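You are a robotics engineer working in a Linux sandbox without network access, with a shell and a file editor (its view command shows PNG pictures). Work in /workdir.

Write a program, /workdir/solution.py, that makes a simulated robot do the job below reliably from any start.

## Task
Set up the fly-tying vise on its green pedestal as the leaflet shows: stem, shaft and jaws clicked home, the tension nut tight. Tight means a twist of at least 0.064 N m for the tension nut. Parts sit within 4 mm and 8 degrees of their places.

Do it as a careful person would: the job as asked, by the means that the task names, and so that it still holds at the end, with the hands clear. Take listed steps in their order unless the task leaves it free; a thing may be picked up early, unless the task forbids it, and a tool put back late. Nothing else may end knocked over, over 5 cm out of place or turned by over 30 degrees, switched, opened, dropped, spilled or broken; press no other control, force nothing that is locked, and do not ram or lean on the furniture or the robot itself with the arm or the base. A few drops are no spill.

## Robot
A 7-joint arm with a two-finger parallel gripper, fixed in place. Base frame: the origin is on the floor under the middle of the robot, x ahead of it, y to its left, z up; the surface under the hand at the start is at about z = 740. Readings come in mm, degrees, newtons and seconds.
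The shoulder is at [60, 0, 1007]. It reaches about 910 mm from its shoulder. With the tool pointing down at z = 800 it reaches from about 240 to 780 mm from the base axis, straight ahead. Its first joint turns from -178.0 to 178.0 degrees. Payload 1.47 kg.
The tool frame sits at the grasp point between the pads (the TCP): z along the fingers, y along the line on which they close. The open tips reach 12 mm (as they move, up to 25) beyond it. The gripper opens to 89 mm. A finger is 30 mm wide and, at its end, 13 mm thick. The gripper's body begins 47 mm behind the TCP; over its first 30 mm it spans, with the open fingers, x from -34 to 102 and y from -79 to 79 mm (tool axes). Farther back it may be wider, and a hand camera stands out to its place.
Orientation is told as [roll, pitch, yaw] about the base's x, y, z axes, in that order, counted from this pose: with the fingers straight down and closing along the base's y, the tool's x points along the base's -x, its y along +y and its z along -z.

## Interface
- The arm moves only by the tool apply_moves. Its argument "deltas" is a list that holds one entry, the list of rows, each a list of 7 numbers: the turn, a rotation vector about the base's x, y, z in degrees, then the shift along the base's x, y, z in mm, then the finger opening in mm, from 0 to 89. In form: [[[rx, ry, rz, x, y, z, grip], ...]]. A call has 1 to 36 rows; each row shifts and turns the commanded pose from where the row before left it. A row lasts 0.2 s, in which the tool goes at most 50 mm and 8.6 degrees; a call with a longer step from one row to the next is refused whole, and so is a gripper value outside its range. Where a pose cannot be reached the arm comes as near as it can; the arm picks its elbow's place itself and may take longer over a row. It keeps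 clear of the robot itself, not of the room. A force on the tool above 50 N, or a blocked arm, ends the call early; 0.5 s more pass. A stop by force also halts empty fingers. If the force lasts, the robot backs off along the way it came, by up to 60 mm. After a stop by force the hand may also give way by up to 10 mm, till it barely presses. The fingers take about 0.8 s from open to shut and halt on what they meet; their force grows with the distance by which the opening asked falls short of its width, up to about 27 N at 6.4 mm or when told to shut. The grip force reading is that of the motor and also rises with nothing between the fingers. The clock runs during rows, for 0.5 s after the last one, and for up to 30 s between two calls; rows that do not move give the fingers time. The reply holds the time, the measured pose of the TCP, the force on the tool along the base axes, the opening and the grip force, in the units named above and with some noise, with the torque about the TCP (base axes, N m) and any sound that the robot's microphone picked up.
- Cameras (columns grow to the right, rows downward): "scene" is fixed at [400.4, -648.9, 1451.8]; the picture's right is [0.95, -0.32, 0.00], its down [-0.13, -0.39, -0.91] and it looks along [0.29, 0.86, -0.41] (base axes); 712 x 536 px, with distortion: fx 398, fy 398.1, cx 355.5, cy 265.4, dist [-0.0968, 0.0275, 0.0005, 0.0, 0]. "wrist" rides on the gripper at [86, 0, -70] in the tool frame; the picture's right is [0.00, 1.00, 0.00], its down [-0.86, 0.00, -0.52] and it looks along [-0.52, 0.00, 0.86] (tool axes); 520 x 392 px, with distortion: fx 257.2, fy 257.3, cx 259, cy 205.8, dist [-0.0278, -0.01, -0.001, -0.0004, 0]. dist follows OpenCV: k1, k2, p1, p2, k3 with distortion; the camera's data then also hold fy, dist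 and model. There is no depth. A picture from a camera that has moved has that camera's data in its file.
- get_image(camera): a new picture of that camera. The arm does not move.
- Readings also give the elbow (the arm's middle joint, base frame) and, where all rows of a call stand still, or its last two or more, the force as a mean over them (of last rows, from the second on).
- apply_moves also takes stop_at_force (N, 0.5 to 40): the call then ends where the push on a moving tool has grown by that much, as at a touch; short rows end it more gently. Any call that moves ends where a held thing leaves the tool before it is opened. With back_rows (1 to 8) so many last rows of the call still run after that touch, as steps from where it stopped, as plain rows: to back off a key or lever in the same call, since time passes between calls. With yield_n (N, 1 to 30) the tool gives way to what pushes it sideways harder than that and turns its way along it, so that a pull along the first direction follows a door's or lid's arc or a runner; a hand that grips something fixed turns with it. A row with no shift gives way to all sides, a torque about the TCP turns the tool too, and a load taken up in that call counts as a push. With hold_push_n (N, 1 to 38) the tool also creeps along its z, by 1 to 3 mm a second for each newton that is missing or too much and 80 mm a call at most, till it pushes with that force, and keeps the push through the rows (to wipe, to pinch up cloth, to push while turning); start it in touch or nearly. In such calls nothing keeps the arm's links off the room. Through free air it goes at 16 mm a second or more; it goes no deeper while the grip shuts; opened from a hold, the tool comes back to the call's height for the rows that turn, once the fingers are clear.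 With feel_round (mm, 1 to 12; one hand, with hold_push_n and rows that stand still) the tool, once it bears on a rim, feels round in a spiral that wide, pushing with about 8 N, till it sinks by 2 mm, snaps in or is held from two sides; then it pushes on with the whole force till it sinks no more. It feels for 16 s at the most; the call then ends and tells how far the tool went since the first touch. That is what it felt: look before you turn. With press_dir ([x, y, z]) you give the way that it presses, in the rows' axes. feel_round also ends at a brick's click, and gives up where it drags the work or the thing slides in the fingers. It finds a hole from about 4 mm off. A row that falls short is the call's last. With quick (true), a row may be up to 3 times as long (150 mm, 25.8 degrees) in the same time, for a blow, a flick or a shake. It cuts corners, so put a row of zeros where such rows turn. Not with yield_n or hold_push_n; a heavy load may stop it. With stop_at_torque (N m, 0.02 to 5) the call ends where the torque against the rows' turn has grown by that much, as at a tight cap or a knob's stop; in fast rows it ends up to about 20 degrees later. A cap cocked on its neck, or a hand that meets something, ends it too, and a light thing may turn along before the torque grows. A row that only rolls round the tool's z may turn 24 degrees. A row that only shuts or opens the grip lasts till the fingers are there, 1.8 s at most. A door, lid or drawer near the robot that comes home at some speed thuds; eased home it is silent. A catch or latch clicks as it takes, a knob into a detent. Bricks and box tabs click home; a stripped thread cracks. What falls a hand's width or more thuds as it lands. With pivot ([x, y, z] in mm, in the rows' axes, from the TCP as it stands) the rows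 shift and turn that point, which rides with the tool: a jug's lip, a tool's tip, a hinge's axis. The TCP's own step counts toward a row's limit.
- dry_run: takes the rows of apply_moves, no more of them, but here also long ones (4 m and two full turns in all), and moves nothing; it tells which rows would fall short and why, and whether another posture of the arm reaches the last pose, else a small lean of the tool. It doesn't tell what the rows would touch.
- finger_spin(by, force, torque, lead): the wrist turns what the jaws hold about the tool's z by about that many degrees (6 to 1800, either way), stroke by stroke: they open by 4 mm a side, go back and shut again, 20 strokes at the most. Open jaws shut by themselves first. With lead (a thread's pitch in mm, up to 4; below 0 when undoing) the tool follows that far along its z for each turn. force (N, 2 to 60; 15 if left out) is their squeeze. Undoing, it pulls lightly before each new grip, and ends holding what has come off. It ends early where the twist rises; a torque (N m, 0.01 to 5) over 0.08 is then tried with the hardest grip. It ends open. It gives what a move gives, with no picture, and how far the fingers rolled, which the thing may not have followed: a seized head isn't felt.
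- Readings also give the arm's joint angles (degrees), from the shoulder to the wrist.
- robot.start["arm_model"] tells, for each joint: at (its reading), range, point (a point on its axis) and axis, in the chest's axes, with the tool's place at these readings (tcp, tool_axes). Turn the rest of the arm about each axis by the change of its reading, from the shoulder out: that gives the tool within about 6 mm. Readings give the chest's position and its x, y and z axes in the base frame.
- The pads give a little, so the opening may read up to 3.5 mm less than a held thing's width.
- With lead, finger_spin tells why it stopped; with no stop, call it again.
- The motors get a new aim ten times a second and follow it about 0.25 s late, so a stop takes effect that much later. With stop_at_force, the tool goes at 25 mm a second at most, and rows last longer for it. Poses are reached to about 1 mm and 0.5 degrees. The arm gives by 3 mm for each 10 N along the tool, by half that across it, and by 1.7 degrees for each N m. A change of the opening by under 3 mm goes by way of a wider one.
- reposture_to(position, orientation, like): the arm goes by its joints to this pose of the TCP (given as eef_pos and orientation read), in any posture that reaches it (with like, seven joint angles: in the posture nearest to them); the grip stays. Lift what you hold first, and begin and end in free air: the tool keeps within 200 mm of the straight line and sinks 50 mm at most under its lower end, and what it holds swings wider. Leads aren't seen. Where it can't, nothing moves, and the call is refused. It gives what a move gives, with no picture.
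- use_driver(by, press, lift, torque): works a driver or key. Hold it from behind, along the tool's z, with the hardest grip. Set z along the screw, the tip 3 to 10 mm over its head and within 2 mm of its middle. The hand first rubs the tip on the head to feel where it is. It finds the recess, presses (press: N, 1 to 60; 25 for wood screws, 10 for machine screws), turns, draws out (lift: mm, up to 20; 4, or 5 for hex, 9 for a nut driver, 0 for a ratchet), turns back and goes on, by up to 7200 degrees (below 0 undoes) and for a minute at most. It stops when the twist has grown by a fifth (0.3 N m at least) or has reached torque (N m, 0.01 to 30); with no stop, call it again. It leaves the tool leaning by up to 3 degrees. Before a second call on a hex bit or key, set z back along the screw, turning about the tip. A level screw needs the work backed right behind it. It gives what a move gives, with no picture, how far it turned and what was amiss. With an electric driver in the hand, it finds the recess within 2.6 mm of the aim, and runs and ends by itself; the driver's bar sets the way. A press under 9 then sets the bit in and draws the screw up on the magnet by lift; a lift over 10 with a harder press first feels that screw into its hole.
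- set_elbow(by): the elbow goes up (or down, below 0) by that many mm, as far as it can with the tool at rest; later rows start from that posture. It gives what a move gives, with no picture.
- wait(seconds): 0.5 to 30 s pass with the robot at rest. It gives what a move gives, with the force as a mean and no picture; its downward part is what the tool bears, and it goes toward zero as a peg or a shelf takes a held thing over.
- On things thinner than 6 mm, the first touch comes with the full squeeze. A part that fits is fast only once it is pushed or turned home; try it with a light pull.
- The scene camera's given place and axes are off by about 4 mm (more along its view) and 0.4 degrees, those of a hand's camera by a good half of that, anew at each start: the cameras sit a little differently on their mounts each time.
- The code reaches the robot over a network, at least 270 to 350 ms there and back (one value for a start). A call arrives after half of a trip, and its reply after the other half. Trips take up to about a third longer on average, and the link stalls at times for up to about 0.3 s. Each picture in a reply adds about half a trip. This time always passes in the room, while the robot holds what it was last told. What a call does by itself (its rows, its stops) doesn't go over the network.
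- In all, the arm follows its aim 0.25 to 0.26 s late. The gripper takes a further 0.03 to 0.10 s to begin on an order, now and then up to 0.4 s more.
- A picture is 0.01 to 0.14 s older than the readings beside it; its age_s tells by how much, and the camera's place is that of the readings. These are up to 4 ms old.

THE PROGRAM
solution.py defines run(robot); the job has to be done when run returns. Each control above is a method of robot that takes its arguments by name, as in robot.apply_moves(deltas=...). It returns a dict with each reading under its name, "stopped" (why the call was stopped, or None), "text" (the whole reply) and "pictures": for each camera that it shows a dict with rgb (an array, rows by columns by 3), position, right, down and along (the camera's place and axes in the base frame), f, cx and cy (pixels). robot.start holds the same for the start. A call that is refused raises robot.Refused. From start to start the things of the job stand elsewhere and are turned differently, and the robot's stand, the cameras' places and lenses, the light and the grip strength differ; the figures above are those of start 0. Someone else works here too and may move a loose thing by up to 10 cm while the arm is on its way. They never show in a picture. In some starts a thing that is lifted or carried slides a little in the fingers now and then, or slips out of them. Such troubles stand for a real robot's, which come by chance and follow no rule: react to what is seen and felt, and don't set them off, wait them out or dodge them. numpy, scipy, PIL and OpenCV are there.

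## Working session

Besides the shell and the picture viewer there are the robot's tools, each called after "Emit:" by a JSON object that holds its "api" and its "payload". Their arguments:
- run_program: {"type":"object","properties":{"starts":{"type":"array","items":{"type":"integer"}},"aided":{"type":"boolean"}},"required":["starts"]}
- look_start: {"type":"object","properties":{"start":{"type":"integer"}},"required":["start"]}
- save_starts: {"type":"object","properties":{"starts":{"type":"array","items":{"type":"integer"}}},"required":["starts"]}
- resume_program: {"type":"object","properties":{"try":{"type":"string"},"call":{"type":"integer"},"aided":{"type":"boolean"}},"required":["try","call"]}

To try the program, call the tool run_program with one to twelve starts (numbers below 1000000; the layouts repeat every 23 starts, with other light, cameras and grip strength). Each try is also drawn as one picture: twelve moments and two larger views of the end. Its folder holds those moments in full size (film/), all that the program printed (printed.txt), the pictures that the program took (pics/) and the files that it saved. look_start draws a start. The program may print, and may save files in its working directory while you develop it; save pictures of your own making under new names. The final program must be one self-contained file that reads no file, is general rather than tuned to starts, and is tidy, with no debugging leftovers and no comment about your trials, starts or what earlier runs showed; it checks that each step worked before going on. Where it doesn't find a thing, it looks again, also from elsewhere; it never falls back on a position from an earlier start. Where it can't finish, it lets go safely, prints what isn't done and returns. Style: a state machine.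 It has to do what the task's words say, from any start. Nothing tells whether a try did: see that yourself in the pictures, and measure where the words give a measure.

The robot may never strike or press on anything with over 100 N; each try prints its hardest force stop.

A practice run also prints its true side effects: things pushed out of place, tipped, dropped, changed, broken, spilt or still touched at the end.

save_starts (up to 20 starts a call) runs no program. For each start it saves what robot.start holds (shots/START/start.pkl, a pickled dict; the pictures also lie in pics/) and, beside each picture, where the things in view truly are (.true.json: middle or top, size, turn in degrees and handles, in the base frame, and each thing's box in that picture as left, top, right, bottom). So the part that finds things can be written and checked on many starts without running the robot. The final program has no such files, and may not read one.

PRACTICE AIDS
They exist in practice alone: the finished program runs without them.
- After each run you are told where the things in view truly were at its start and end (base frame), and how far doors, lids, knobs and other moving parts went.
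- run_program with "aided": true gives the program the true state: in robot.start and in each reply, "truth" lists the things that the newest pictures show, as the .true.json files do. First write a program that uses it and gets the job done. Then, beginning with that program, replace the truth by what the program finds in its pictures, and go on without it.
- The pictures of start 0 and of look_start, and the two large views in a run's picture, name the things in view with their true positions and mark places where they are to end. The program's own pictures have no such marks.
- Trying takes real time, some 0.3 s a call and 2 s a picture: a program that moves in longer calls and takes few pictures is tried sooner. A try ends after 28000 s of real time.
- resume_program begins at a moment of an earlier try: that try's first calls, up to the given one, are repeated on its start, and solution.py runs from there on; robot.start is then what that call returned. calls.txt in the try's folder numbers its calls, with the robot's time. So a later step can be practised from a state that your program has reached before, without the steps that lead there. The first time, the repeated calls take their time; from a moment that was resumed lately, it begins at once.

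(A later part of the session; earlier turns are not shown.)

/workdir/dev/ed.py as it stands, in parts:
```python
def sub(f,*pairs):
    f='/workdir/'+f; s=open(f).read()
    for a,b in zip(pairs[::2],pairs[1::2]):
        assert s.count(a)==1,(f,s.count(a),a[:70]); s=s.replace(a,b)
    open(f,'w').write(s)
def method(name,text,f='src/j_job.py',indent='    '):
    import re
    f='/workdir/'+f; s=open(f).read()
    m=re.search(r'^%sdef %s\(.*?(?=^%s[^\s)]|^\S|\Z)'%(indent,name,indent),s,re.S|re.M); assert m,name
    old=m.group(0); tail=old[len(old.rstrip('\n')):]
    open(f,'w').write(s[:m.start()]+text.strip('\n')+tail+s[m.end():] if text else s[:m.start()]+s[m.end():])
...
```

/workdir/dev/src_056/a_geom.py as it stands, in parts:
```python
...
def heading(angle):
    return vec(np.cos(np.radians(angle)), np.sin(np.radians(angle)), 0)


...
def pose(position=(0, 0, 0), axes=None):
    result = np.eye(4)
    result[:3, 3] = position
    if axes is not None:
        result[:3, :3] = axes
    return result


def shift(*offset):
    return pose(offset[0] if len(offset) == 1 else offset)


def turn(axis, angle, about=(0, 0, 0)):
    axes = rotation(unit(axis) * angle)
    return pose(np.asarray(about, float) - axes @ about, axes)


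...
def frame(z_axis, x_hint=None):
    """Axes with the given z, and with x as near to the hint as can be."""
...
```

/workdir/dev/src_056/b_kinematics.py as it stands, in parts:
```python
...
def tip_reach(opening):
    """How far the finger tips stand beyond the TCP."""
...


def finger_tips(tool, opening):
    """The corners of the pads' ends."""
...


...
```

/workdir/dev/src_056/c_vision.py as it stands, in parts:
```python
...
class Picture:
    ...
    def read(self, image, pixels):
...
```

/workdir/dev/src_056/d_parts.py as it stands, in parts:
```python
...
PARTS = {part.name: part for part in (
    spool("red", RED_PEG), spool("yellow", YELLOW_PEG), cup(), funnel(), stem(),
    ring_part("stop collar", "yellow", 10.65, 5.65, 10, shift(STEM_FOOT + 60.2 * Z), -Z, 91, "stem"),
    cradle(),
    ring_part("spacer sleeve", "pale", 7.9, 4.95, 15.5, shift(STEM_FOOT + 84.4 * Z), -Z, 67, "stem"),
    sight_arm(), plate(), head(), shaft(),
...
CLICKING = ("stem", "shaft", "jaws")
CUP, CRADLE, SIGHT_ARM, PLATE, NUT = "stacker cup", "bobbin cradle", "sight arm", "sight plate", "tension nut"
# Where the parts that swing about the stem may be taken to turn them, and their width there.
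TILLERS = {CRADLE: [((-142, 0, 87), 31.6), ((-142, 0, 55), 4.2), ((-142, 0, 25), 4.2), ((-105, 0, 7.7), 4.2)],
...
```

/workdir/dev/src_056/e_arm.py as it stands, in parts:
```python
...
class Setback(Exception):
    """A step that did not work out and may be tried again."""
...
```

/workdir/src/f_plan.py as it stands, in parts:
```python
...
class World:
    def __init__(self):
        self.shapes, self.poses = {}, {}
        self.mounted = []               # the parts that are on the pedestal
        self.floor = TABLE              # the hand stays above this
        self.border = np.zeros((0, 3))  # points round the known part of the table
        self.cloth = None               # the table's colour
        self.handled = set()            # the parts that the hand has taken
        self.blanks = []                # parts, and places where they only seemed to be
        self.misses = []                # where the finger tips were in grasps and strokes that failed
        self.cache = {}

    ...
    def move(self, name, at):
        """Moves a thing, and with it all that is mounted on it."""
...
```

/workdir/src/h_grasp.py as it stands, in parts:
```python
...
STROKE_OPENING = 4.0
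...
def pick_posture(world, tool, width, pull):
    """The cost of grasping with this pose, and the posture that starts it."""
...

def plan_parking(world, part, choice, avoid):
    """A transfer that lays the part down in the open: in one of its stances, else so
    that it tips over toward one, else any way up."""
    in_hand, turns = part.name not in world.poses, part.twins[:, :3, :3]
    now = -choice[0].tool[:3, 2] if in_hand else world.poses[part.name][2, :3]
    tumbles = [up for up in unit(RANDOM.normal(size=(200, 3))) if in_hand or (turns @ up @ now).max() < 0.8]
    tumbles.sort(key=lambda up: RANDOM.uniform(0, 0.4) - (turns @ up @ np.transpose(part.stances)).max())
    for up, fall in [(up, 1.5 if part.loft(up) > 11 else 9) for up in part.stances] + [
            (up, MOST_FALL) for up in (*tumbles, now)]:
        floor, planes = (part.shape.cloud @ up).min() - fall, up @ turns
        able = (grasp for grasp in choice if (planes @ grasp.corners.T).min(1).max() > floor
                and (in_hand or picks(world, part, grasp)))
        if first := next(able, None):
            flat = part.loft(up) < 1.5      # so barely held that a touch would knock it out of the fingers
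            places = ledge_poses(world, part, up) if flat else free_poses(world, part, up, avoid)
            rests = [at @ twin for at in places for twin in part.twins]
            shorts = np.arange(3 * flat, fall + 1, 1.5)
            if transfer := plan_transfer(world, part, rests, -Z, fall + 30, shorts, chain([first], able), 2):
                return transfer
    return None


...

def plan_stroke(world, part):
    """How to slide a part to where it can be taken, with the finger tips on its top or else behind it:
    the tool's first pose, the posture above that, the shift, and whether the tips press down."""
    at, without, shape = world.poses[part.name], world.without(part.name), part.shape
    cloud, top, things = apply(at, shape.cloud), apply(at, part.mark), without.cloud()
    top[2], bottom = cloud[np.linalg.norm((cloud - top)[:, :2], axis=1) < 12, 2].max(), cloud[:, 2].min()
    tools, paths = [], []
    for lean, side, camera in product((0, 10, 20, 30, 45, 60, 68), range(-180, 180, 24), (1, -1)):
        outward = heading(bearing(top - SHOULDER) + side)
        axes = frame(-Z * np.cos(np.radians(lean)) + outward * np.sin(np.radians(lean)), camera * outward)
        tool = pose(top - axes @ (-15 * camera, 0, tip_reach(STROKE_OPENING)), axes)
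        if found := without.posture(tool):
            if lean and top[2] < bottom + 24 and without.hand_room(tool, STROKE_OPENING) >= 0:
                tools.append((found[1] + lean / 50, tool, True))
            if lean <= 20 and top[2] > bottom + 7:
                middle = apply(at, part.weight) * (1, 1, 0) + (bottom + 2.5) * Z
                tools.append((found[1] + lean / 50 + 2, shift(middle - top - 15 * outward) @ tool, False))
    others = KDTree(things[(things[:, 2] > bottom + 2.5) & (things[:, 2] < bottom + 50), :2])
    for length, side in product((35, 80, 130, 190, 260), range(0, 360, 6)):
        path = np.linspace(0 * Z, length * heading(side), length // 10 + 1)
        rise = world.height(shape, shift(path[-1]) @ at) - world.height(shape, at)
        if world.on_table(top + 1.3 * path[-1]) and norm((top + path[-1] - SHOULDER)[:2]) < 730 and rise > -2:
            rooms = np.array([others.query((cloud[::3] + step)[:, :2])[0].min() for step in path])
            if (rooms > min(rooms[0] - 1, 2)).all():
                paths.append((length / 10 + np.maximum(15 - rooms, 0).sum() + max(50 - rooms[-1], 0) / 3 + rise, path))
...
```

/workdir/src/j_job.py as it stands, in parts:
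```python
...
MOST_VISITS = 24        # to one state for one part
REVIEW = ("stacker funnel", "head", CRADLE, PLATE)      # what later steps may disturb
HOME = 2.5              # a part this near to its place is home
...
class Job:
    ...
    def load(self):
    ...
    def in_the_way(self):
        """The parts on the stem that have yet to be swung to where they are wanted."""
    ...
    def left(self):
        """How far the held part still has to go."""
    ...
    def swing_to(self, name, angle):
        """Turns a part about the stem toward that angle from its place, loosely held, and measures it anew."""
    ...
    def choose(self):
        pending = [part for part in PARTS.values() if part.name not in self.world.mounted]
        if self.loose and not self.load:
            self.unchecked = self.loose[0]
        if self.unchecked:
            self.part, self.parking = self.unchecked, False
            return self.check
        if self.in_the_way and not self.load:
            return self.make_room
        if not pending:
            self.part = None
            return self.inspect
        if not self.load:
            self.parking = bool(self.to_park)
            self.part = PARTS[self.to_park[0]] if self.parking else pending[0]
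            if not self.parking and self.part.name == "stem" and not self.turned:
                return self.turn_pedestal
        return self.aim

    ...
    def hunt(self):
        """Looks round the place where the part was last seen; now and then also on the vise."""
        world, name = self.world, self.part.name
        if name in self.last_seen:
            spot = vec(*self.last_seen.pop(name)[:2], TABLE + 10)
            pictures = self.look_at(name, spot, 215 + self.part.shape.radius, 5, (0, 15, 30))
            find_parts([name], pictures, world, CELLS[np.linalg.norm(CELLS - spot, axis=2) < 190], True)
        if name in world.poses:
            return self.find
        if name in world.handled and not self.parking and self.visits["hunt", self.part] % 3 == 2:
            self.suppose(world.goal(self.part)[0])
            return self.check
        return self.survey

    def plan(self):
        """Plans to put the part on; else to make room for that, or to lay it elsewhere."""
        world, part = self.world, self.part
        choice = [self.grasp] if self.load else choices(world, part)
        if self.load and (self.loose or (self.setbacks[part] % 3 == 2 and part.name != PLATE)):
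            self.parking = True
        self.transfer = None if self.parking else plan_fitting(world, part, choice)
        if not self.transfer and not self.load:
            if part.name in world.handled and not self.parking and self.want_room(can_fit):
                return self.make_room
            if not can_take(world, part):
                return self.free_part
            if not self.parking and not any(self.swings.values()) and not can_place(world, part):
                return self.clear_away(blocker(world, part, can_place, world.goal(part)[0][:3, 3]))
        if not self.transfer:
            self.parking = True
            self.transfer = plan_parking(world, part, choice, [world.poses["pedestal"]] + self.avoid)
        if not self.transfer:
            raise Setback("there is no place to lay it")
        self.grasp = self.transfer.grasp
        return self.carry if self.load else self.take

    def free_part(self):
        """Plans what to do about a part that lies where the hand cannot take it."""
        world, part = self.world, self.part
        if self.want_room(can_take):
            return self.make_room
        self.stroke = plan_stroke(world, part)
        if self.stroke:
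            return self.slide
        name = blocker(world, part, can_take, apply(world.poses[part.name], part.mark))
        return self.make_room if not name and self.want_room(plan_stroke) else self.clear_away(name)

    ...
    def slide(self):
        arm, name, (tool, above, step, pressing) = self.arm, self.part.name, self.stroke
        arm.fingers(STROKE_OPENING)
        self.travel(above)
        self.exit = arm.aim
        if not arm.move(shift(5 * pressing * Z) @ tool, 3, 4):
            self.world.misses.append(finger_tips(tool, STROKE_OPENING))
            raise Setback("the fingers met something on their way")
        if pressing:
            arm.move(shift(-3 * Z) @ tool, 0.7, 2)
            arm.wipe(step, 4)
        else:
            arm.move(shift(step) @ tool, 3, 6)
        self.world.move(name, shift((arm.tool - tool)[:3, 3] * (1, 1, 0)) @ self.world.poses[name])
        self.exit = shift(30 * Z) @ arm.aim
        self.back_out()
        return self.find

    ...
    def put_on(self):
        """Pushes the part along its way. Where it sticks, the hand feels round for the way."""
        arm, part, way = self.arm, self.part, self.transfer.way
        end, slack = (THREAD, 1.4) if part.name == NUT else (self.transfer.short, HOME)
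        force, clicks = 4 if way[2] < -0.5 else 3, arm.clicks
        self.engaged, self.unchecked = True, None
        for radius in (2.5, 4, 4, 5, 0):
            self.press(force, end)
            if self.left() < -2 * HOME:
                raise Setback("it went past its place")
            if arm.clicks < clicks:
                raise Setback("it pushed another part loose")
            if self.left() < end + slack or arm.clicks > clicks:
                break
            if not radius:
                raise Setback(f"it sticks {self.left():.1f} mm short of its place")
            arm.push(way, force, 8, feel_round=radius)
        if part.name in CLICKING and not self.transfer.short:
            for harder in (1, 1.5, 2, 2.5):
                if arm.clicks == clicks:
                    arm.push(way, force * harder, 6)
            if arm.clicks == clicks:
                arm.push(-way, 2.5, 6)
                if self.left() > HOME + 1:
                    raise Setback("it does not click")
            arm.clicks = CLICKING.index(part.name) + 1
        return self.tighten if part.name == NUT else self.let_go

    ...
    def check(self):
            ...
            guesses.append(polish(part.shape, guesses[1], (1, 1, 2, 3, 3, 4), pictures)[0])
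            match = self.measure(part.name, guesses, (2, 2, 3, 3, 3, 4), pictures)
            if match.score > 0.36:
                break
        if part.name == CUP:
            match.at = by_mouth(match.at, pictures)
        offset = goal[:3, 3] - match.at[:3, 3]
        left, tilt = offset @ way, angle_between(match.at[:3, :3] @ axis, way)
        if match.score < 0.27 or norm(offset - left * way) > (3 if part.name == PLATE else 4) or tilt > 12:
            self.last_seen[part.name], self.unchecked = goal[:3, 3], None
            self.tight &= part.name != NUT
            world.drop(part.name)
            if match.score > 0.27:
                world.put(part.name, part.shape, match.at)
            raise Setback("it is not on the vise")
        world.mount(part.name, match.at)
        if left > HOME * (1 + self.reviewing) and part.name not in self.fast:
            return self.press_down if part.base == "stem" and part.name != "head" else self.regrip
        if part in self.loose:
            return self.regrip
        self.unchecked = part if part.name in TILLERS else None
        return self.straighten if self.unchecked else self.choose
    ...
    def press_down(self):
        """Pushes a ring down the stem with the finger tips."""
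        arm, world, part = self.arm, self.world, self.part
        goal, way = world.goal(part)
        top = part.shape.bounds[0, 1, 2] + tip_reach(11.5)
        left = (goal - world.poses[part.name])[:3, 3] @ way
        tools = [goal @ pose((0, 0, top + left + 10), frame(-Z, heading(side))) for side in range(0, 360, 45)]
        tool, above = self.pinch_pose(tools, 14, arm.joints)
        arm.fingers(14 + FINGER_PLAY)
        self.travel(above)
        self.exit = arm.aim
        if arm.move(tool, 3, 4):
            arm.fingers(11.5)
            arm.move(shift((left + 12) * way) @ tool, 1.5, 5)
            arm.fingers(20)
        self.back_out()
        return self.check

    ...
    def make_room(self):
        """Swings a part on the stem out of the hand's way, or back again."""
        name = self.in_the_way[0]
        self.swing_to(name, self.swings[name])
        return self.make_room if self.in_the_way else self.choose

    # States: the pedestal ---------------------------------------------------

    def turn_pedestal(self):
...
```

```bash
cd /workdir; cp -r src dev/src_057; cat > /tmp/e1.py <<'E'
exec(open('/workdir/dev/ed.py').read())
sub('src/j_job.py',
'''        tools = [goal @ pose((0, 0, top + left + 10), frame(-Z, heading(side))) for side in range(0, 360, 45)]
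''','''        tools = [goal @ pose((0, 0, top + left + 10), frame(-Z, heading(side))) @ turn(Y, lean)
                 for side, lean in product(range(0, 360, 45), (0, 3, -3))]
''',
'''        name = self.in_the_way[0]
        self.swing_to(name, self.swings[name])
        return self.make_room if self.in_the_way else self.choose
''','''        name = self.in_the_way[0]
        for _ in range(4):
            if name in self.in_the_way:
                self.swing_to(name, self.swings[name])
        return self.make_room if self.in_the_way else self.choose
''',
'''        self.stroke = plan_stroke(world, part)
''','''        self.stroke = plan_stroke(world, part, self.visits["slide", part] % 2 == 0)
''',
'''        if not arm.move(shift(5 * pressing * Z) @ tool, 3, 4):
            self.world.misses.append(finger_tips(tool, STROKE_OPENING))
''','''        self.world.misses.append(finger_tips(tool, STROKE_OPENING))     # no stroke is tried twice
        if not arm.move(shift(5 * pressing * Z) @ tool, 3, 4):
''',
'''            self.transfer = plan_parking(world, part, choice, [world.poses["pedestal"]] + self.avoid)
''','''            restless = part.name == "jaws" and self.visits["lay_down", part] % 3 == 2
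            self.transfer = plan_parking(world, part, choice, [world.poses["pedestal"]] + self.avoid, restless)
''',
'''        if self.unchecked:
            self.part, self.parking''','''        if self.unchecked and not self.load:
            self.part, self.parking''',
'''        if self.load and (self.loose or (self.setbacks''','''        if self.load and (self.loose or self.unchecked or (self.setbacks''',
'''            if self.left() < -2 * HOME:
                raise Setback("it went past its place")
            if arm.clicks''','''            if self.left() < -2 * HOME:
                self.unchecked = PARTS[CUP] if part.name == FUNNEL else None
                raise Setback("it went past its place")
            if arm.clicks''',
'''        if match.score < 0.27 or norm''','''        if match.score < 0.31 or norm''',
'''            if match.score > 0.27:
''','''            if match.score > 0.31:
''',
'''        if name in world.handled and not self.parking and self.visits["hunt", self.part] % 3 == 2:
''','''        may_be_on = name in world.handled and (self.part.way[2] < 0 or self.visits["put_on", self.part])
        if may_be_on and not self.parking and self.visits["hunt", self.part] % 3 == 2:
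''',
'''REVIEW = ("stacker funnel", "head",''','''REVIEW = (FUNNEL, "head",''')
sub('src/d_parts.py',
'''CUP, CRADLE, SIGHT_ARM, PLATE, NUT = "stacker cup", "bobbin cradle", "sight arm", "sight plate", "tension nut"
''','''CUP, FUNNEL, CRADLE = "stacker cup", "stacker funnel", "bobbin cradle"
SIGHT_ARM, PLATE, NUT = "sight arm", "sight plate", "tension nut"
''')
sub('src/h_grasp.py',
'''def plan_parking(world, part, choice, avoid):
    """A transfer that lays the part down in the open: in one of its stances, else so
    that it tips over toward one, else any way up."""''','''def plan_parking(world, part, choice, avoid, restless=False):
    """A transfer that lays the part down in the open: in one of its stances, unless it
    is too restless to keep them, else so that it tips over toward one, else any way up."""''',
'''for up in part.stances] + [''','''for up in part.stances if not restless] + [''',
'''def plan_stroke(world, part):
    """How to slide a part to where it can be taken, with the finger tips on its top or else behind it:''',
'''def plan_stroke(world, part, rather_press=True):
    """How to slide a part to where it can be taken, with the finger tips on its top or behind it:''',
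'''(found[1] + lean / 50 + 2, shift''','''(found[1] + lean / 50 + (2 if rather_press else -2), shift''')
sub('src/f_plan.py','''# where the finger tips were in grasps and strokes that failed''','''# where the finger tips were in strokes, and in grasps that failed''')
E
python /tmp/e1.py; diff -r src dev/src_057 | head -90; grep -n '"stacker funnel"' src/*.py; cd dev; cat > /tmp/t3.py <<'E'
exec(open('q.py').read())
J,P,_=load(sorted(glob.glob('/workdir/runs/057_start234/ck05[4-9]*'))[0]); w=J.world; part=PARTS[CRADLE]
goal,way=w.goal(part); top=part.shape.bounds[0,1,2]+tip_reach(11.5); left=(goal-w.poses[part.name])[:3,3]@way
for lean in (0,3,-3):
  print(lean,[ (lambda f: f and round(f[0],2))(pick_posture(w,goal@pose((0,0,top+left+10),frame(-Z,heading(side)))@turn(Y,lean),14,np.zeros(3))) for side in range(0,360,45)])
E
OMP_NUM_THREADS=1 python /tmp/t3.py
```

```text
diff -r src/d_parts.py dev/src_057/d_parts.py
277,278c277
< CUP, FUNNEL, CRADLE = "stacker cup", "stacker funnel", "bobbin cradle"
< SIGHT_ARM, PLATE, NUT = "sight arm", "sight plate", "tension nut"
---
> CUP, CRADLE, SIGHT_ARM, PLATE, NUT = "stacker cup", "bobbin cradle", "sight arm", "sight plate", "tension nut"
diff -r src/f_plan.py dev/src_057/f_plan.py
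23c23
<         self.misses = []                # where the finger tips were in strokes, and in grasps that failed
---
>         self.misses = []                # where the finger tips were in grasps and strokes that failed
diff -r src/h_grasp.py dev/src_057/h_grasp.py
224,226c224,226
< def plan_parking(world, part, choice, avoid, restless=False):
<     """A transfer that lays the part down in the open: in one of its stances, unless it
<     is too restless to keep them, else so that it tips over toward one, else any way up."""
---
> def plan_parking(world, part, choice, avoid):
>     """A transfer that lays the part down in the open: in one of its stances, else so
>     that it tips over toward one, else any way up."""
231c231
<     for up, fall in [(up, 1.5 if part.loft(up) > 11 else 9) for up in part.stances if not restless] + [
---
>     for up, fall in [(up, 1.5 if part.loft(up) > 11 else 9) for up in part.stances] + [
250,251c250,251
< def plan_stroke(world, part, rather_press=True):
<     """How to slide a part to where it can be taken, with the finger tips on its top or behind it:
---
> def plan_stroke(world, part):
>     """How to slide a part to where it can be taken, with the finger tips on its top or else behind it:
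266c266
<                 tools.append((found[1] + lean / 50 + (2 if rather_press else -2), shift(middle - top - 15 * outward) @ tool, False))
---
>                 tools.append((found[1] + lean / 50 + 2, shift(middle - top - 15 * outward) @ tool, False))
diff -r src/j_job.py dev/src_057/j_job.py
10c10
< REVIEW = (FUNNEL, "head", CRADLE, PLATE)      # what later steps may disturb
---
> REVIEW = ("stacker funnel", "head", CRADLE, PLATE)      # what later steps may disturb
328c328
<         if self.unchecked and not self.load:
---
>         if self.unchecked:
385,386c385
<         may_be_on = name in world.handled and (self.part.way[2] < 0 or self.visits["put_on", self.part])
<         if may_be_on and not self.parking and self.visits["hunt", self.part] % 3 == 2:
---
>         if name in world.handled and not self.parking and self.visits["hunt", self.part] % 3 == 2:
395c394
<         if self.load and (self.loose or self.unchecked or (self.setbacks[part] % 3 == 2 and part.name != PLATE)):
---
>         if self.load and (self.loose or (self.setbacks[part] % 3 == 2 and part.name != PLATE)):
407,408c406
<             restless = part.name == "jaws" and self.visits["lay_down", part] % 3 == 2
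<             self.transfer = plan_parking(world, part, choice, [world.poses["pedestal"]] + self.avoid, restless)
---
>             self.transfer = plan_parking(world, part, choice, [world.poses["pedestal"]] + self.avoid)
419c417
<         self.stroke = plan_stroke(world, part, self.visits["slide", part] % 2 == 0)
---
>         self.stroke = plan_stroke(world, part)
436d433
<         self.world.misses.append(finger_tips(tool, STROKE_OPENING))     # no stroke is tried twice
437a435
>             self.world.misses.append(finger_tips(tool, STROKE_OPENING))
498d495
<                 self.unchecked = PARTS[CUP] if part.name == FUNNEL else None
588c585
<         if match.score < 0.31 or norm(offset - left * way) > (3 if part.name == PLATE else 4) or tilt > 12:
---
>         if match.score < 0.27 or norm(offset - left * way) > (3 if part.name == PLATE else 4) or tilt > 12:
592c589
<             if match.score > 0.31:
---
>             if match.score > 0.27:
626,627c623
<         tools = [goal @ pose((0, 0, top + left + 10), frame(-Z, heading(side))) @ turn(Y, lean)
<                  for side, lean in product(range(0, 360, 45), (0, 3, -3))]
---
>         tools = [goal @ pose((0, 0, top + left + 10), frame(-Z, heading(side))) for side in range(0, 360, 45)]
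653,655c649
<         for _ in range(4):
<             if name in self.in_the_way:
<                 self.swing_to(name, self.swings[name])
---
>         self.swing_to(name, self.swings[name])
src/d_parts.py:120:    return Part("stacker funnel", "pale", shape, shift(RING + 8 * Z), -Z, 24, pinches, 12, stances=(Z, X))
src/d_parts.py:277:CUP, FUNNEL, CRADLE = "stacker cup", "stacker funnel", "bobbin cradle"
0 [None, None, None, None, None, None, None, None]
3 [np.float64(0.01), np.float64(0.01), np.float64(0.61), np.float64(0.08), np.float64(0.02), None, np.float64(0.01), np.float64(0.01)]
-3 [np.float64(0.02), None, np.float64(0.59), np.float64(0.02), np.float64(0.01), np.float64(0.01), np.float64(0.0), np.float64(0.0)]
```

```bash
cd /workdir; cat > /tmp/e2.py <<'E'
exec(open('/workdir/dev/ed.py').read())
sub('src/j_job.py',
'''        tools = [goal @ pose((0, 0, top + left + 10), frame(-Z, heading(side))) @ turn(Y, lean)
                 for side, lean in product(range(0, 360, 45), (0, 3, -3))]
''','''        lean = turn(Y, (0, 3, -3)[self.setbacks[part] % 3])
        tools = [goal @ pose((0, 0, top + left + 10), frame(-Z, heading(side))) @ lean for side in range(0, 360, 45)]
''')
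sub('src/h_grasp.py',
'''                tools.append((found[1] + lean / 50 + (2 if rather_press else -2), shift(middle - top - 15 * outward) @ tool, False))
''','''                cost = found[1] + lean / 50 + (2 if rather_press else -2)
                tools.append((cost, shift(middle - top - 15 * outward) @ tool, False))
''')
E
python /tmp/e2.py; cat src/a_geom.py src/e_arm.py src/i_drag.py
```

```text
import copy
import heapq
import warnings
from collections import Counter
from contextlib import suppress
from dataclasses import dataclass, replace
from functools import cache, cached_property, lru_cache, reduce
from itertools import chain, islice, product, takewhile
from operator import itemgetter

import cv2
import numpy as np
from scipy.spatial import ConvexHull, KDTree
from scipy.spatial.distance import cdist
from scipy.spatial.transform import Rotation

# ---------------------------------------------------------------------------
# Geometry. Lengths are in mm, angles in degrees, poses are 4 x 4 matrices.
# ---------------------------------------------------------------------------

X, Y, Z = np.eye(3)
RANDOM = np.random.default_rng(0)


def vec(*values):
    return np.array(values, float)


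def norm(v):
    return float(np.linalg.norm(v))


def unit(v):
    v = np.asarray(v, float)
    return v / np.maximum(np.linalg.norm(v, axis=-1, keepdims=True), 1e-12)


def wrap(angle):
    return (angle + 180.0) % 360.0 - 180.0


def heading(angle):
    return vec(np.cos(np.radians(angle)), np.sin(np.radians(angle)), 0)


def bearing(v):
    return float(np.degrees(np.arctan2(v[1], v[0])))


def angle_between(a, b):
    return float(np.degrees(np.arccos(np.clip(unit(a) @ unit(b), -1, 1))))


def rotation(rotvec):
    return cv2.Rodrigues(np.radians(np.asarray(rotvec, float)))[0]


def rotvec(matrix):
    return np.degrees(Rotation.from_matrix(matrix[:3, :3]).as_rotvec())


def pose(position=(0, 0, 0), axes=None):
    result = np.eye(4)
    result[:3, 3] = position
    if axes is not None:
        result[:3, :3] = axes
    return result


def shift(*offset):
    return pose(offset[0] if len(offset) == 1 else offset)


def turn(axis, angle, about=(0, 0, 0)):
    axes = rotation(unit(axis) * angle)
    return pose(np.asarray(about, float) - axes @ about, axes)


def inverse(at):
    return pose(-at[:3, :3].T @ at[:3, 3], at[:3, :3].T)


def apply(at, points):
    return np.asarray(points, float) @ at[:3, :3].T + at[:3, 3]


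def frame(z_axis, x_hint=None):
    """Axes with the given z, and with x as near to the hint as can be."""
    z_axis = unit(z_axis)
    if x_hint is None:
        x_hint = X if abs(z_axis[0]) < 0.9 else Y
    x_axis = unit(x_hint - z_axis * (z_axis @ x_hint))
    return np.array([x_axis, np.cross(z_axis, x_axis), z_axis]).T


def blend(first, second, share):
    axes = rotation(rotvec(second @ inverse(first)) * share) @ first[:3, :3]
    return pose(first[:3, 3] * (1 - share) + second[:3, 3] * share, axes)


def gap(first, second):
    """Distance and angle between two poses."""
    return norm(first[:3, 3] - second[:3, 3]), norm(rotvec(second @ inverse(first)))


def wobbled(at, spread, count, centre=(0, 0, 0)):
    """Poses scattered round one: it is shifted, and turned about a point of its own."""
    noise = RANDOM.normal(size=(count, 6)) * spread
    noise[0] = 0
    poses = np.tile(at, (count, 1, 1))
    poses[:, :3, :3] = Rotation.from_rotvec(noise[:, 3:], degrees=True).as_matrix() @ at[:3, :3]
    poses[:, :3, 3] = apply(at, centre) + noise[:, :3] - poses[:, :3, :3] @ centre
    return poses


def spread_directions(count):
    height = (np.arange(count) + 0.5) / count * 2 - 1
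    phase = np.arange(count) * np.pi * (3 - np.sqrt(5))
    return np.c_[np.sqrt(1 - height[:, None] ** 2) * np.c_[np.cos(phase), np.sin(phase)], height]


SIGHTS = spread_directions(240).astype(np.float32)


def stations(length, spacing):
    count = max(1, int(length / spacing + 0.637))
    return (np.arange(count) + 0.5) / count


class Shape:
    """A rigid thing: edges to match in pictures, convex solids that hide
    them, and points on its surface for keeping clear of it."""

    def __init__(self, spacing=1.5):
        self.spacing = spacing
        self.creases = np.zeros((0, 6))    # point, tangent
        self.rounds = np.zeros((0, 8))     # centre, axis, radius, slope
        self.solids = []                   # planes as rows [normal, offset]
        self.cloud = np.zeros((0, 3))
        self.bounds = np.zeros((0, 2, 3))  # a box round each solid

    def skin(self, points):
        self.cloud = np.vstack([self.cloud, points])
        self.bounds = np.vstack([self.bounds, [[points.min(0), points.max(0)]]])

    def line(self, start, end):
        start, end = vec(*start), vec(*end)
        points = start + np.outer(stations(norm(end - start), self.spacing), end - start)
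        tangents = np.tile(unit(end - start), (len(points), 1))
        self.creases = np.vstack([self.creases, np.c_[points, tangents]])
        return self

    def loop(self, corners):
        for k, corner in enumerate(corners):
            self.line(corners[k - 1], corner)
        return self

    def square(self, centre, axis, side):
        u, v, _ = frame(axis).T * side / 2
        return self.loop([vec(*centre) + a * u + b * v for a, b in ((1, 1), (1, -1), (-1, -1), (-1, 1))])

    def circle(self, centre, axis, radius):
        u, v, _ = frame(axis).T
        phase = 2 * np.pi * stations(2 * np.pi * radius, self.spacing)[:, None]
        points = vec(*centre) + radius * (u * np.cos(phase) + v * np.sin(phase))
        self.creases = np.vstack([self.creases, np.c_[points, v * np.cos(phase) - u * np.sin(phase)]])
        return self

    def box(self, centre, size, edges=True, at=np.eye(4)):
        centre, half, axes = apply(at, centre), vec(*size) / 2, at[:3, :3].T
        normals = np.vstack([axes, -axes])
        self.solids.append(np.c_[normals, normals @ centre + np.r_[half, half]])
        grid = np.stack(np.meshgrid(*[np.linspace(-h, h, int(h / 3) + 2) for h in half]), -1).reshape(-1, 3)
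        grid = grid[(np.abs(grid) > half - 1e-6).any(1)]
        self.skin(centre + grid @ axes)
        u = axes * half[:, None]
        for k in range(3 if edges else 0):
            for a, b in ((1, 1), (1, -1), (-1, -1), (-1, 1)):
                middle = centre + a * u[k - 1] + b * u[k - 2]
                self.line(middle - u[k], middle + u[k])
        return self

    def rod(self, start, end, radius, end_radius=None, rims="", edges=True):
        """A cylinder or cone; rims names its sharp ends, 's' and 'e'."""
        start, end = vec(*start), vec(*end)
        end_radius = radius if end_radius is None else end_radius
        length, axis = norm(end - start), unit(end - start)
        slope = (end_radius - radius) / length
        if edges:
            along = stations(length, self.spacing) * length
            rows = np.c_[start + np.outer(along, axis), np.tile(axis, (len(along), 1)),
                         radius + slope * along, np.full(len(along), slope)]
            self.rounds = np.vstack([self.rounds, rows])
        u, v, _ = frame(axis).T
        phase = np.arange(16)[:, None] * np.pi / 8
        spokes = u * np.cos(phase) + v * np.sin(phase)
        normals = unit(spokes - slope * axis)
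        sides = np.c_[normals, (normals * (start + 0.98 * radius * spokes)).sum(1)]
        self.solids.append(np.vstack([sides, np.r_[axis, axis @ end], np.r_[-axis, -axis @ start]]))
        self.skin(np.vstack([start + axis * s + spokes[::1 if radius > 7 else 2 if radius > 3 else 4] * (radius + slope * s)
                             for s in np.linspace(0, length, int(length / 6) + 2)]))
        if "s" in rims:
            self.circle(start, axis, radius)
        if "e" in rims:
            self.circle(end, axis, end_radius)
        return self

    def tube(self, start, end, radius, bore):
        self.rod(start, end, radius, rims="se")
        axis = vec(*end) - start
        return self.circle(start, axis, bore).circle(end, axis, bore)

    def edges(self, eye):
        """Points and tangents of the creases and of the outlines seen from eye."""
        centre, axis = self.rounds[:, :3], self.rounds[:, 3:6]
        radius, slope = self.rounds[:, 6:7], self.rounds[:, 7:8]
        along = ((eye - centre) * axis).sum(1, keepdims=True)
        across = eye - centre - along * axis
        cos = (radius + slope * along) / np.maximum(np.linalg.norm(across, axis=1, keepdims=True), 1e-6)
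        exists = np.abs(cos[:, 0]) < 0.9
        cos = np.clip(cos, -1, 1)
        u = unit(across)
        v = np.cross(axis, u) * np.sqrt(1 - cos ** 2)
        spokes = [u * cos + v, u * cos - v]
        points = np.vstack([self.creases[:, :3]] + [centre + radius * s for s in spokes])
        tangents = np.vstack([self.creases[:, 3:]] + [unit(axis + slope * s) for s in spokes])
        return points, tangents, np.r_[np.ones(len(self.creases), bool), exists, exists]

    def hides(self, points, eye, grow=-0.1):
        """Which of the points the solids hide from eye."""
        hidden = np.zeros(len(points), bool)
        for planes in self.solids:
            outside = points @ planes[:, :3].T - planes[:, 3] - grow
            rate = (planes[:, :3] @ eye - planes[:, 3] - grow) - outside
            crossing = -outside / np.where(np.abs(rate) < 1e-9, 1e-9, rate)
            enters = np.where(rate < -1e-9, crossing, 0).max(1)
            leaves = np.where(rate >= -1e-9, crossing, 1).min(1)
            hidden |= np.maximum(enters, 0) < np.minimum(leaves, 1)
        return hidden

    @cached_property
    def middle(self):
        return (self.cloud.min(0) + self.cloud.max(0)) / 2

    @cached_property
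    def radius(self):
        return np.linalg.norm(self.cloud - self.middle, axis=1).max()

    @cached_property
    def outlines(self):
        """For each of the SIGHTS, an even sample of the edges that show from there."""
        samples = []
        for sight in SIGHTS:
            eye = self.middle + 300 * sight
            points, tangents, exists = self.edges(eye)
            shown = exists & (np.abs(tangents @ sight) < 0.96) & ~self.hides(points, eye)
            shown = np.flatnonzero(shown if shown.any() else exists)
            chosen = shown[np.linspace(0, len(shown) - 1, 48 if self.radius < 30 else 96).astype(int)]
            samples.append(np.c_[points[chosen], tangents[chosen]].T)
        return np.array(samples, np.float32)

    def distance(self, points):
        """A lower bound on how far each point is outside the solids."""
        result = np.full(len(points), 1e6)
        for planes in self.solids:
            result = np.minimum(result, (points @ planes[:, :3].T - planes[:, 3]).max(1))
        return result
# ---------------------------------------------------------------------------
# The robot's controls.
# ---------------------------------------------------------------------------

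CREEP = 1.3     # how far a gentle push goes in one row


class Setback(Exception):
    """A step that did not work out and may be tried again."""


class NoWay(Setback):
    """A move that could not begin."""


def floats(values):
    return [float(value) for value in values]


class Arm:
    def __init__(self, robot):
        self.robot = robot
        self.mount = CAMERA_MOUNT.copy()
        self.grip = min(WIDE_OPEN, robot.start["opening"])
        self.clicks = 0     # the catches that were heard to take, and not to let go again
        self.note(robot.start)

    def note(self, reply, aim=None, trust=0.0):
        """Takes in a reply. The tool's pose is a blend of the joint angles, the
        pose reading and, as far as it is trusted, the pose that was asked for."""
        self.stopped = reply["stopped"] or ""
        self.joints = vec(*reply["joint angles"])
        self.opening = reply["opening"]
        self.clicks += reply["text"].count("snap") - reply["text"].count("pop")
        axes = Rotation.from_euler("xyz", reply["orientation"], degrees=True).as_matrix() @ TOOL_DOWN
        self.tool = blend(forward(self.joints)[0], pose(reply["eef_pos"], axes), 0.2)
        self.aim = self.tool if aim is None or self.stopped else aim
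        if gap(self.tool, self.aim)[0] < 1.5:
            self.tool = blend(self.tool, self.aim, trust)
        if "left the tool" in self.stopped:
            raise Setback("it slipped out of the fingers")

    def rows(self, row, count, **options):
        return self.robot.apply_moves(deltas=[[floats([*row, self.grip])] * int(count)], **options)

    def jump(self, joints):
        """Goes to a posture by the joints."""
        aim = forward(joints)[0]
        with warnings.catch_warnings():
            warnings.simplefilter("ignore")     # for a level hand more than one set of angles will do
            angles = Rotation.from_matrix(aim[:3, :3] @ TOOL_DOWN).as_euler("xyz", degrees=True)
        try:
            reply = self.robot.reposture_to(position=floats(aim[:3, 3]), orientation=floats(angles),
                                            like=floats(joints))
        except self.robot.Refused as refusal:
            raise NoWay(f"the arm refused a move ({refusal})")
        self.note(reply, aim, 0.7)
        if self.stopped:
            raise Setback(f"a move was stopped ({self.stopped})")
        if np.abs(forward(self.joints)[1] - forward(joints)[1]).max() > 40:
            raise Setback("the arm took another posture")

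    def move(self, target, step, force):
        """Goes straight to a pose in rows of that length. Tells whether it got
        there without meeting that force."""
        distance, twist = gap(self.aim, target)
        count = min(36, int(max(distance / step, twist / 2)) + 1)
        row = np.r_[rotvec(target @ inverse(self.aim)), target[:3, 3] - self.aim[:3, 3]] / count
        self.note(self.rows(row, count, stop_at_force=force), target, 0.3)
        return not self.stopped

    def push(self, way, force, length, **options):
        """Creeps along way for about that length, with no more than that force."""
        count = np.clip(length / CREEP + 3, 4, 36)
        self.note(self.rows(np.zeros(6), count, press_dir=floats(way), hold_push_n=force, **options))

    def wipe(self, step, force):
        """Goes along a level surface while it presses down with that force."""
        calls = int(norm(step) / 80) + 1
        for _ in range(calls):
            self.note(self.rows(np.r_[0, 0, 0, step / calls / 30], 30, press_dir=floats(-Z), hold_push_n=force))

    def spin(self, angle, torque):
        """Screws on what is between the fingers, and tells whether it got that tight.
        The hand follows less than the thread's pitch, so that it pulls rather than pushes."""
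        self.note(self.robot.finger_spin(by=angle, force=15, torque=torque, lead=0.3))
        self.grip = min(self.opening, WIDE_OPEN)
        return "torque asked for" in self.stopped

    def fingers(self, opening):
        opening = float(np.clip(opening, 0, WIDE_OPEN))
        if abs(opening - self.grip) > 0.5:
            self.grip = opening
            self.note(self.rows(np.zeros(6), 1), self.aim, 0.3)

    def rest(self):
        self.note(self.robot.wait(seconds=0.5))

    def look(self):
        shot = self.robot.get_image(camera="wrist")["pictures"]["wrist"]
        return Picture(shot, self.tool, self.mount, self.opening)
# ---------------------------------------------------------------------------
# Planning how to slide the pedestal so that the hand can reach both ends of
# the shaft. It is too heavy to lift; pulled sideways at a handle, it swings
# about a point on the far side of its middle.
# ---------------------------------------------------------------------------


@dataclass(eq=False)
class Handle:
    spot: np.ndarray        # where the finger tips go
    across: np.ndarray
    width: float

    @property
    def outward(self):
        return unit(self.spot * (1, 1, 0))

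    def swing(self, angle):
        return turn(Z, angle, -105 * self.outward)

    def tools(self):
        return [pose(self.spot + tip_reach(self.width) * Z, frame(-Z, side * np.cross(self.across, Z)))
                for side in (1, -1)]


AT_SOCKET = Handle(vec(*SOCKET[:2], 19), Y, 21.8)
AT_RING = Handle(vec(*RING[:2], 17.4), unit(np.cross(Z, RING)), 25.6)
DRAGS = ([(handle, handle.swing(angle)) for handle in (AT_SOCKET, AT_RING) for angle in (6, -6)]
         + [(AT_SOCKET, shift(step * AT_SOCKET.outward)) for step in (12, -12)])


@cache
def level_strain(reach, angle):
    """The strain of a level hand at the shaft's nut end, with the pedestal so
    far from the shoulder and turned so far from its line."""
    pedestal = shift(SHOULDER[0] + reach, 0, TABLE) @ turn(Z, angle)
    found = [reachable(World(), tool, [tool @ shift(0, 0, -60)]) for side in (Z, -Z)
             for tool in [pedestal @ pose(AXLE + 50 * X, frame(-X, side))]]
    return min([each[0] for each in found if each] + [99])


def well_turned(at, tolerance):
    line = (at[:3, 3] - SHOULDER)[:2]
    angle = abs(wrap(bearing(at[:3, 0]) - bearing(line)))
    return norm(apply(at, AXLE + 300 * X)[:2] - MAST) > 220 and all(
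        level_strain(15 * round(norm(line) / 15), 3 * round((angle + off) / 3)) < 1.15
        for off in (-tolerance, 0, tolerance))


def awkward_parts(world, at, names):
    """Those of the named parts that could not be put on with the pedestal there, or a little nearer to them."""
    world = world.copy()
    world.move("pedestal", at)
    for part in PARTS.values():
        if part.name not in world.mounted:
            if part.name in names and part.name in world.poses:
                nearer = world.copy()
                nearer.move("pedestal", shift(12 * unit((world.poses[part.name] - at)[:3, 3] * (1, 1, 0))) @ at)
                if not all(plan_fitting(each, part, grasps(part), np.inf) for each in (nearer, world)):
                    yield part.name
            world.mount(part.name, at @ part.goal)


def plan_drags(world):
    """The least dragging that turns the pedestal well and leaves the holders
    in reach: the steps as (handle, pose after it), and the parts in the way."""
    start = world.poses["pedestal"]
    loose = [name for name in PARTS if name in world.poses and name not in world.mounted and not world.in_holder(name)]
    held = [name for name in HOLDERS if world.in_holder(name)]
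    fixed = world.copy()
    for name in loose:
        fixed.drop(name)
    clouds = [np.vstack([fixed.cloud(("pedestal", *world.mounted)), world.border])]
    clouds += [apply(world.poses[name], world.shapes[name].cloud) for name in loose]
    owners = np.repeat(np.arange(len(clouds)), [len(cloud) for cloud in clouds])
    points = np.vstack(clouds)
    keep = np.unique(np.c_[np.round(points / (6, 6, 30)), owners], axis=0, return_index=True)[1]
    keep = keep[np.linalg.norm(points[keep] - start[:3, 3], axis=1) < 420]
    points, owners = points[keep], owners[keep]

    def clearances(at, handle):
        local = apply(inverse(at), points)
        beside = np.linalg.norm(np.maximum(np.abs(local[:, :2]) - PEDESTAL_SIZE[:2] / 2, 0), axis=1)
        hand = np.linalg.norm(local[:, :2] - handle.spot[:2], axis=1) - 80
        return np.where(local[:, 2] > 70, hand, beside)

    queue, visited, refused = [(0.0, 0, start, [], frozenset())], set(), []
    while queue and len(visited) < 40000 and len(refused) < 15:
        cost, _, at, steps, touched = heapq.heappop(queue)
        if well_turned(at, 12 if steps else 6) and not any(
                np.less(gap(at, other), (25, 10)).all() for other, _ in refused):
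            plan = steps, [loose[owner - 1] for owner in touched]
            if not any(awkward_parts(fixed, at, held)):
                return plan
            refused.append((at, plan))
        for handle, motion in DRAGS:
            there = at @ motion
            key = (*np.round(there[:2, 3] / 8), round(bearing(there[:3, 0]) / 3), handle)
            if key in visited:
                continue
            visited.add(key)
            distances, before = clearances(there, handle), clearances(at, handle)
            room = distances[owners == 0].min(initial=99)
            if room >= min(12, before[owners == 0].min(initial=99) + 0.5):
                now = touched | set(owners[(distances < 14) & (owners > 0)])
                more = 1 + 3 * (not steps or steps[-1][0] is not handle) + 10 * len(now - touched) + max(0, 22 - room) / 6
                heapq.heappush(queue, (cost + more, len(visited), there, steps + [(handle, there)], now))
    return refused[0][1] if refused else ([], [])
```

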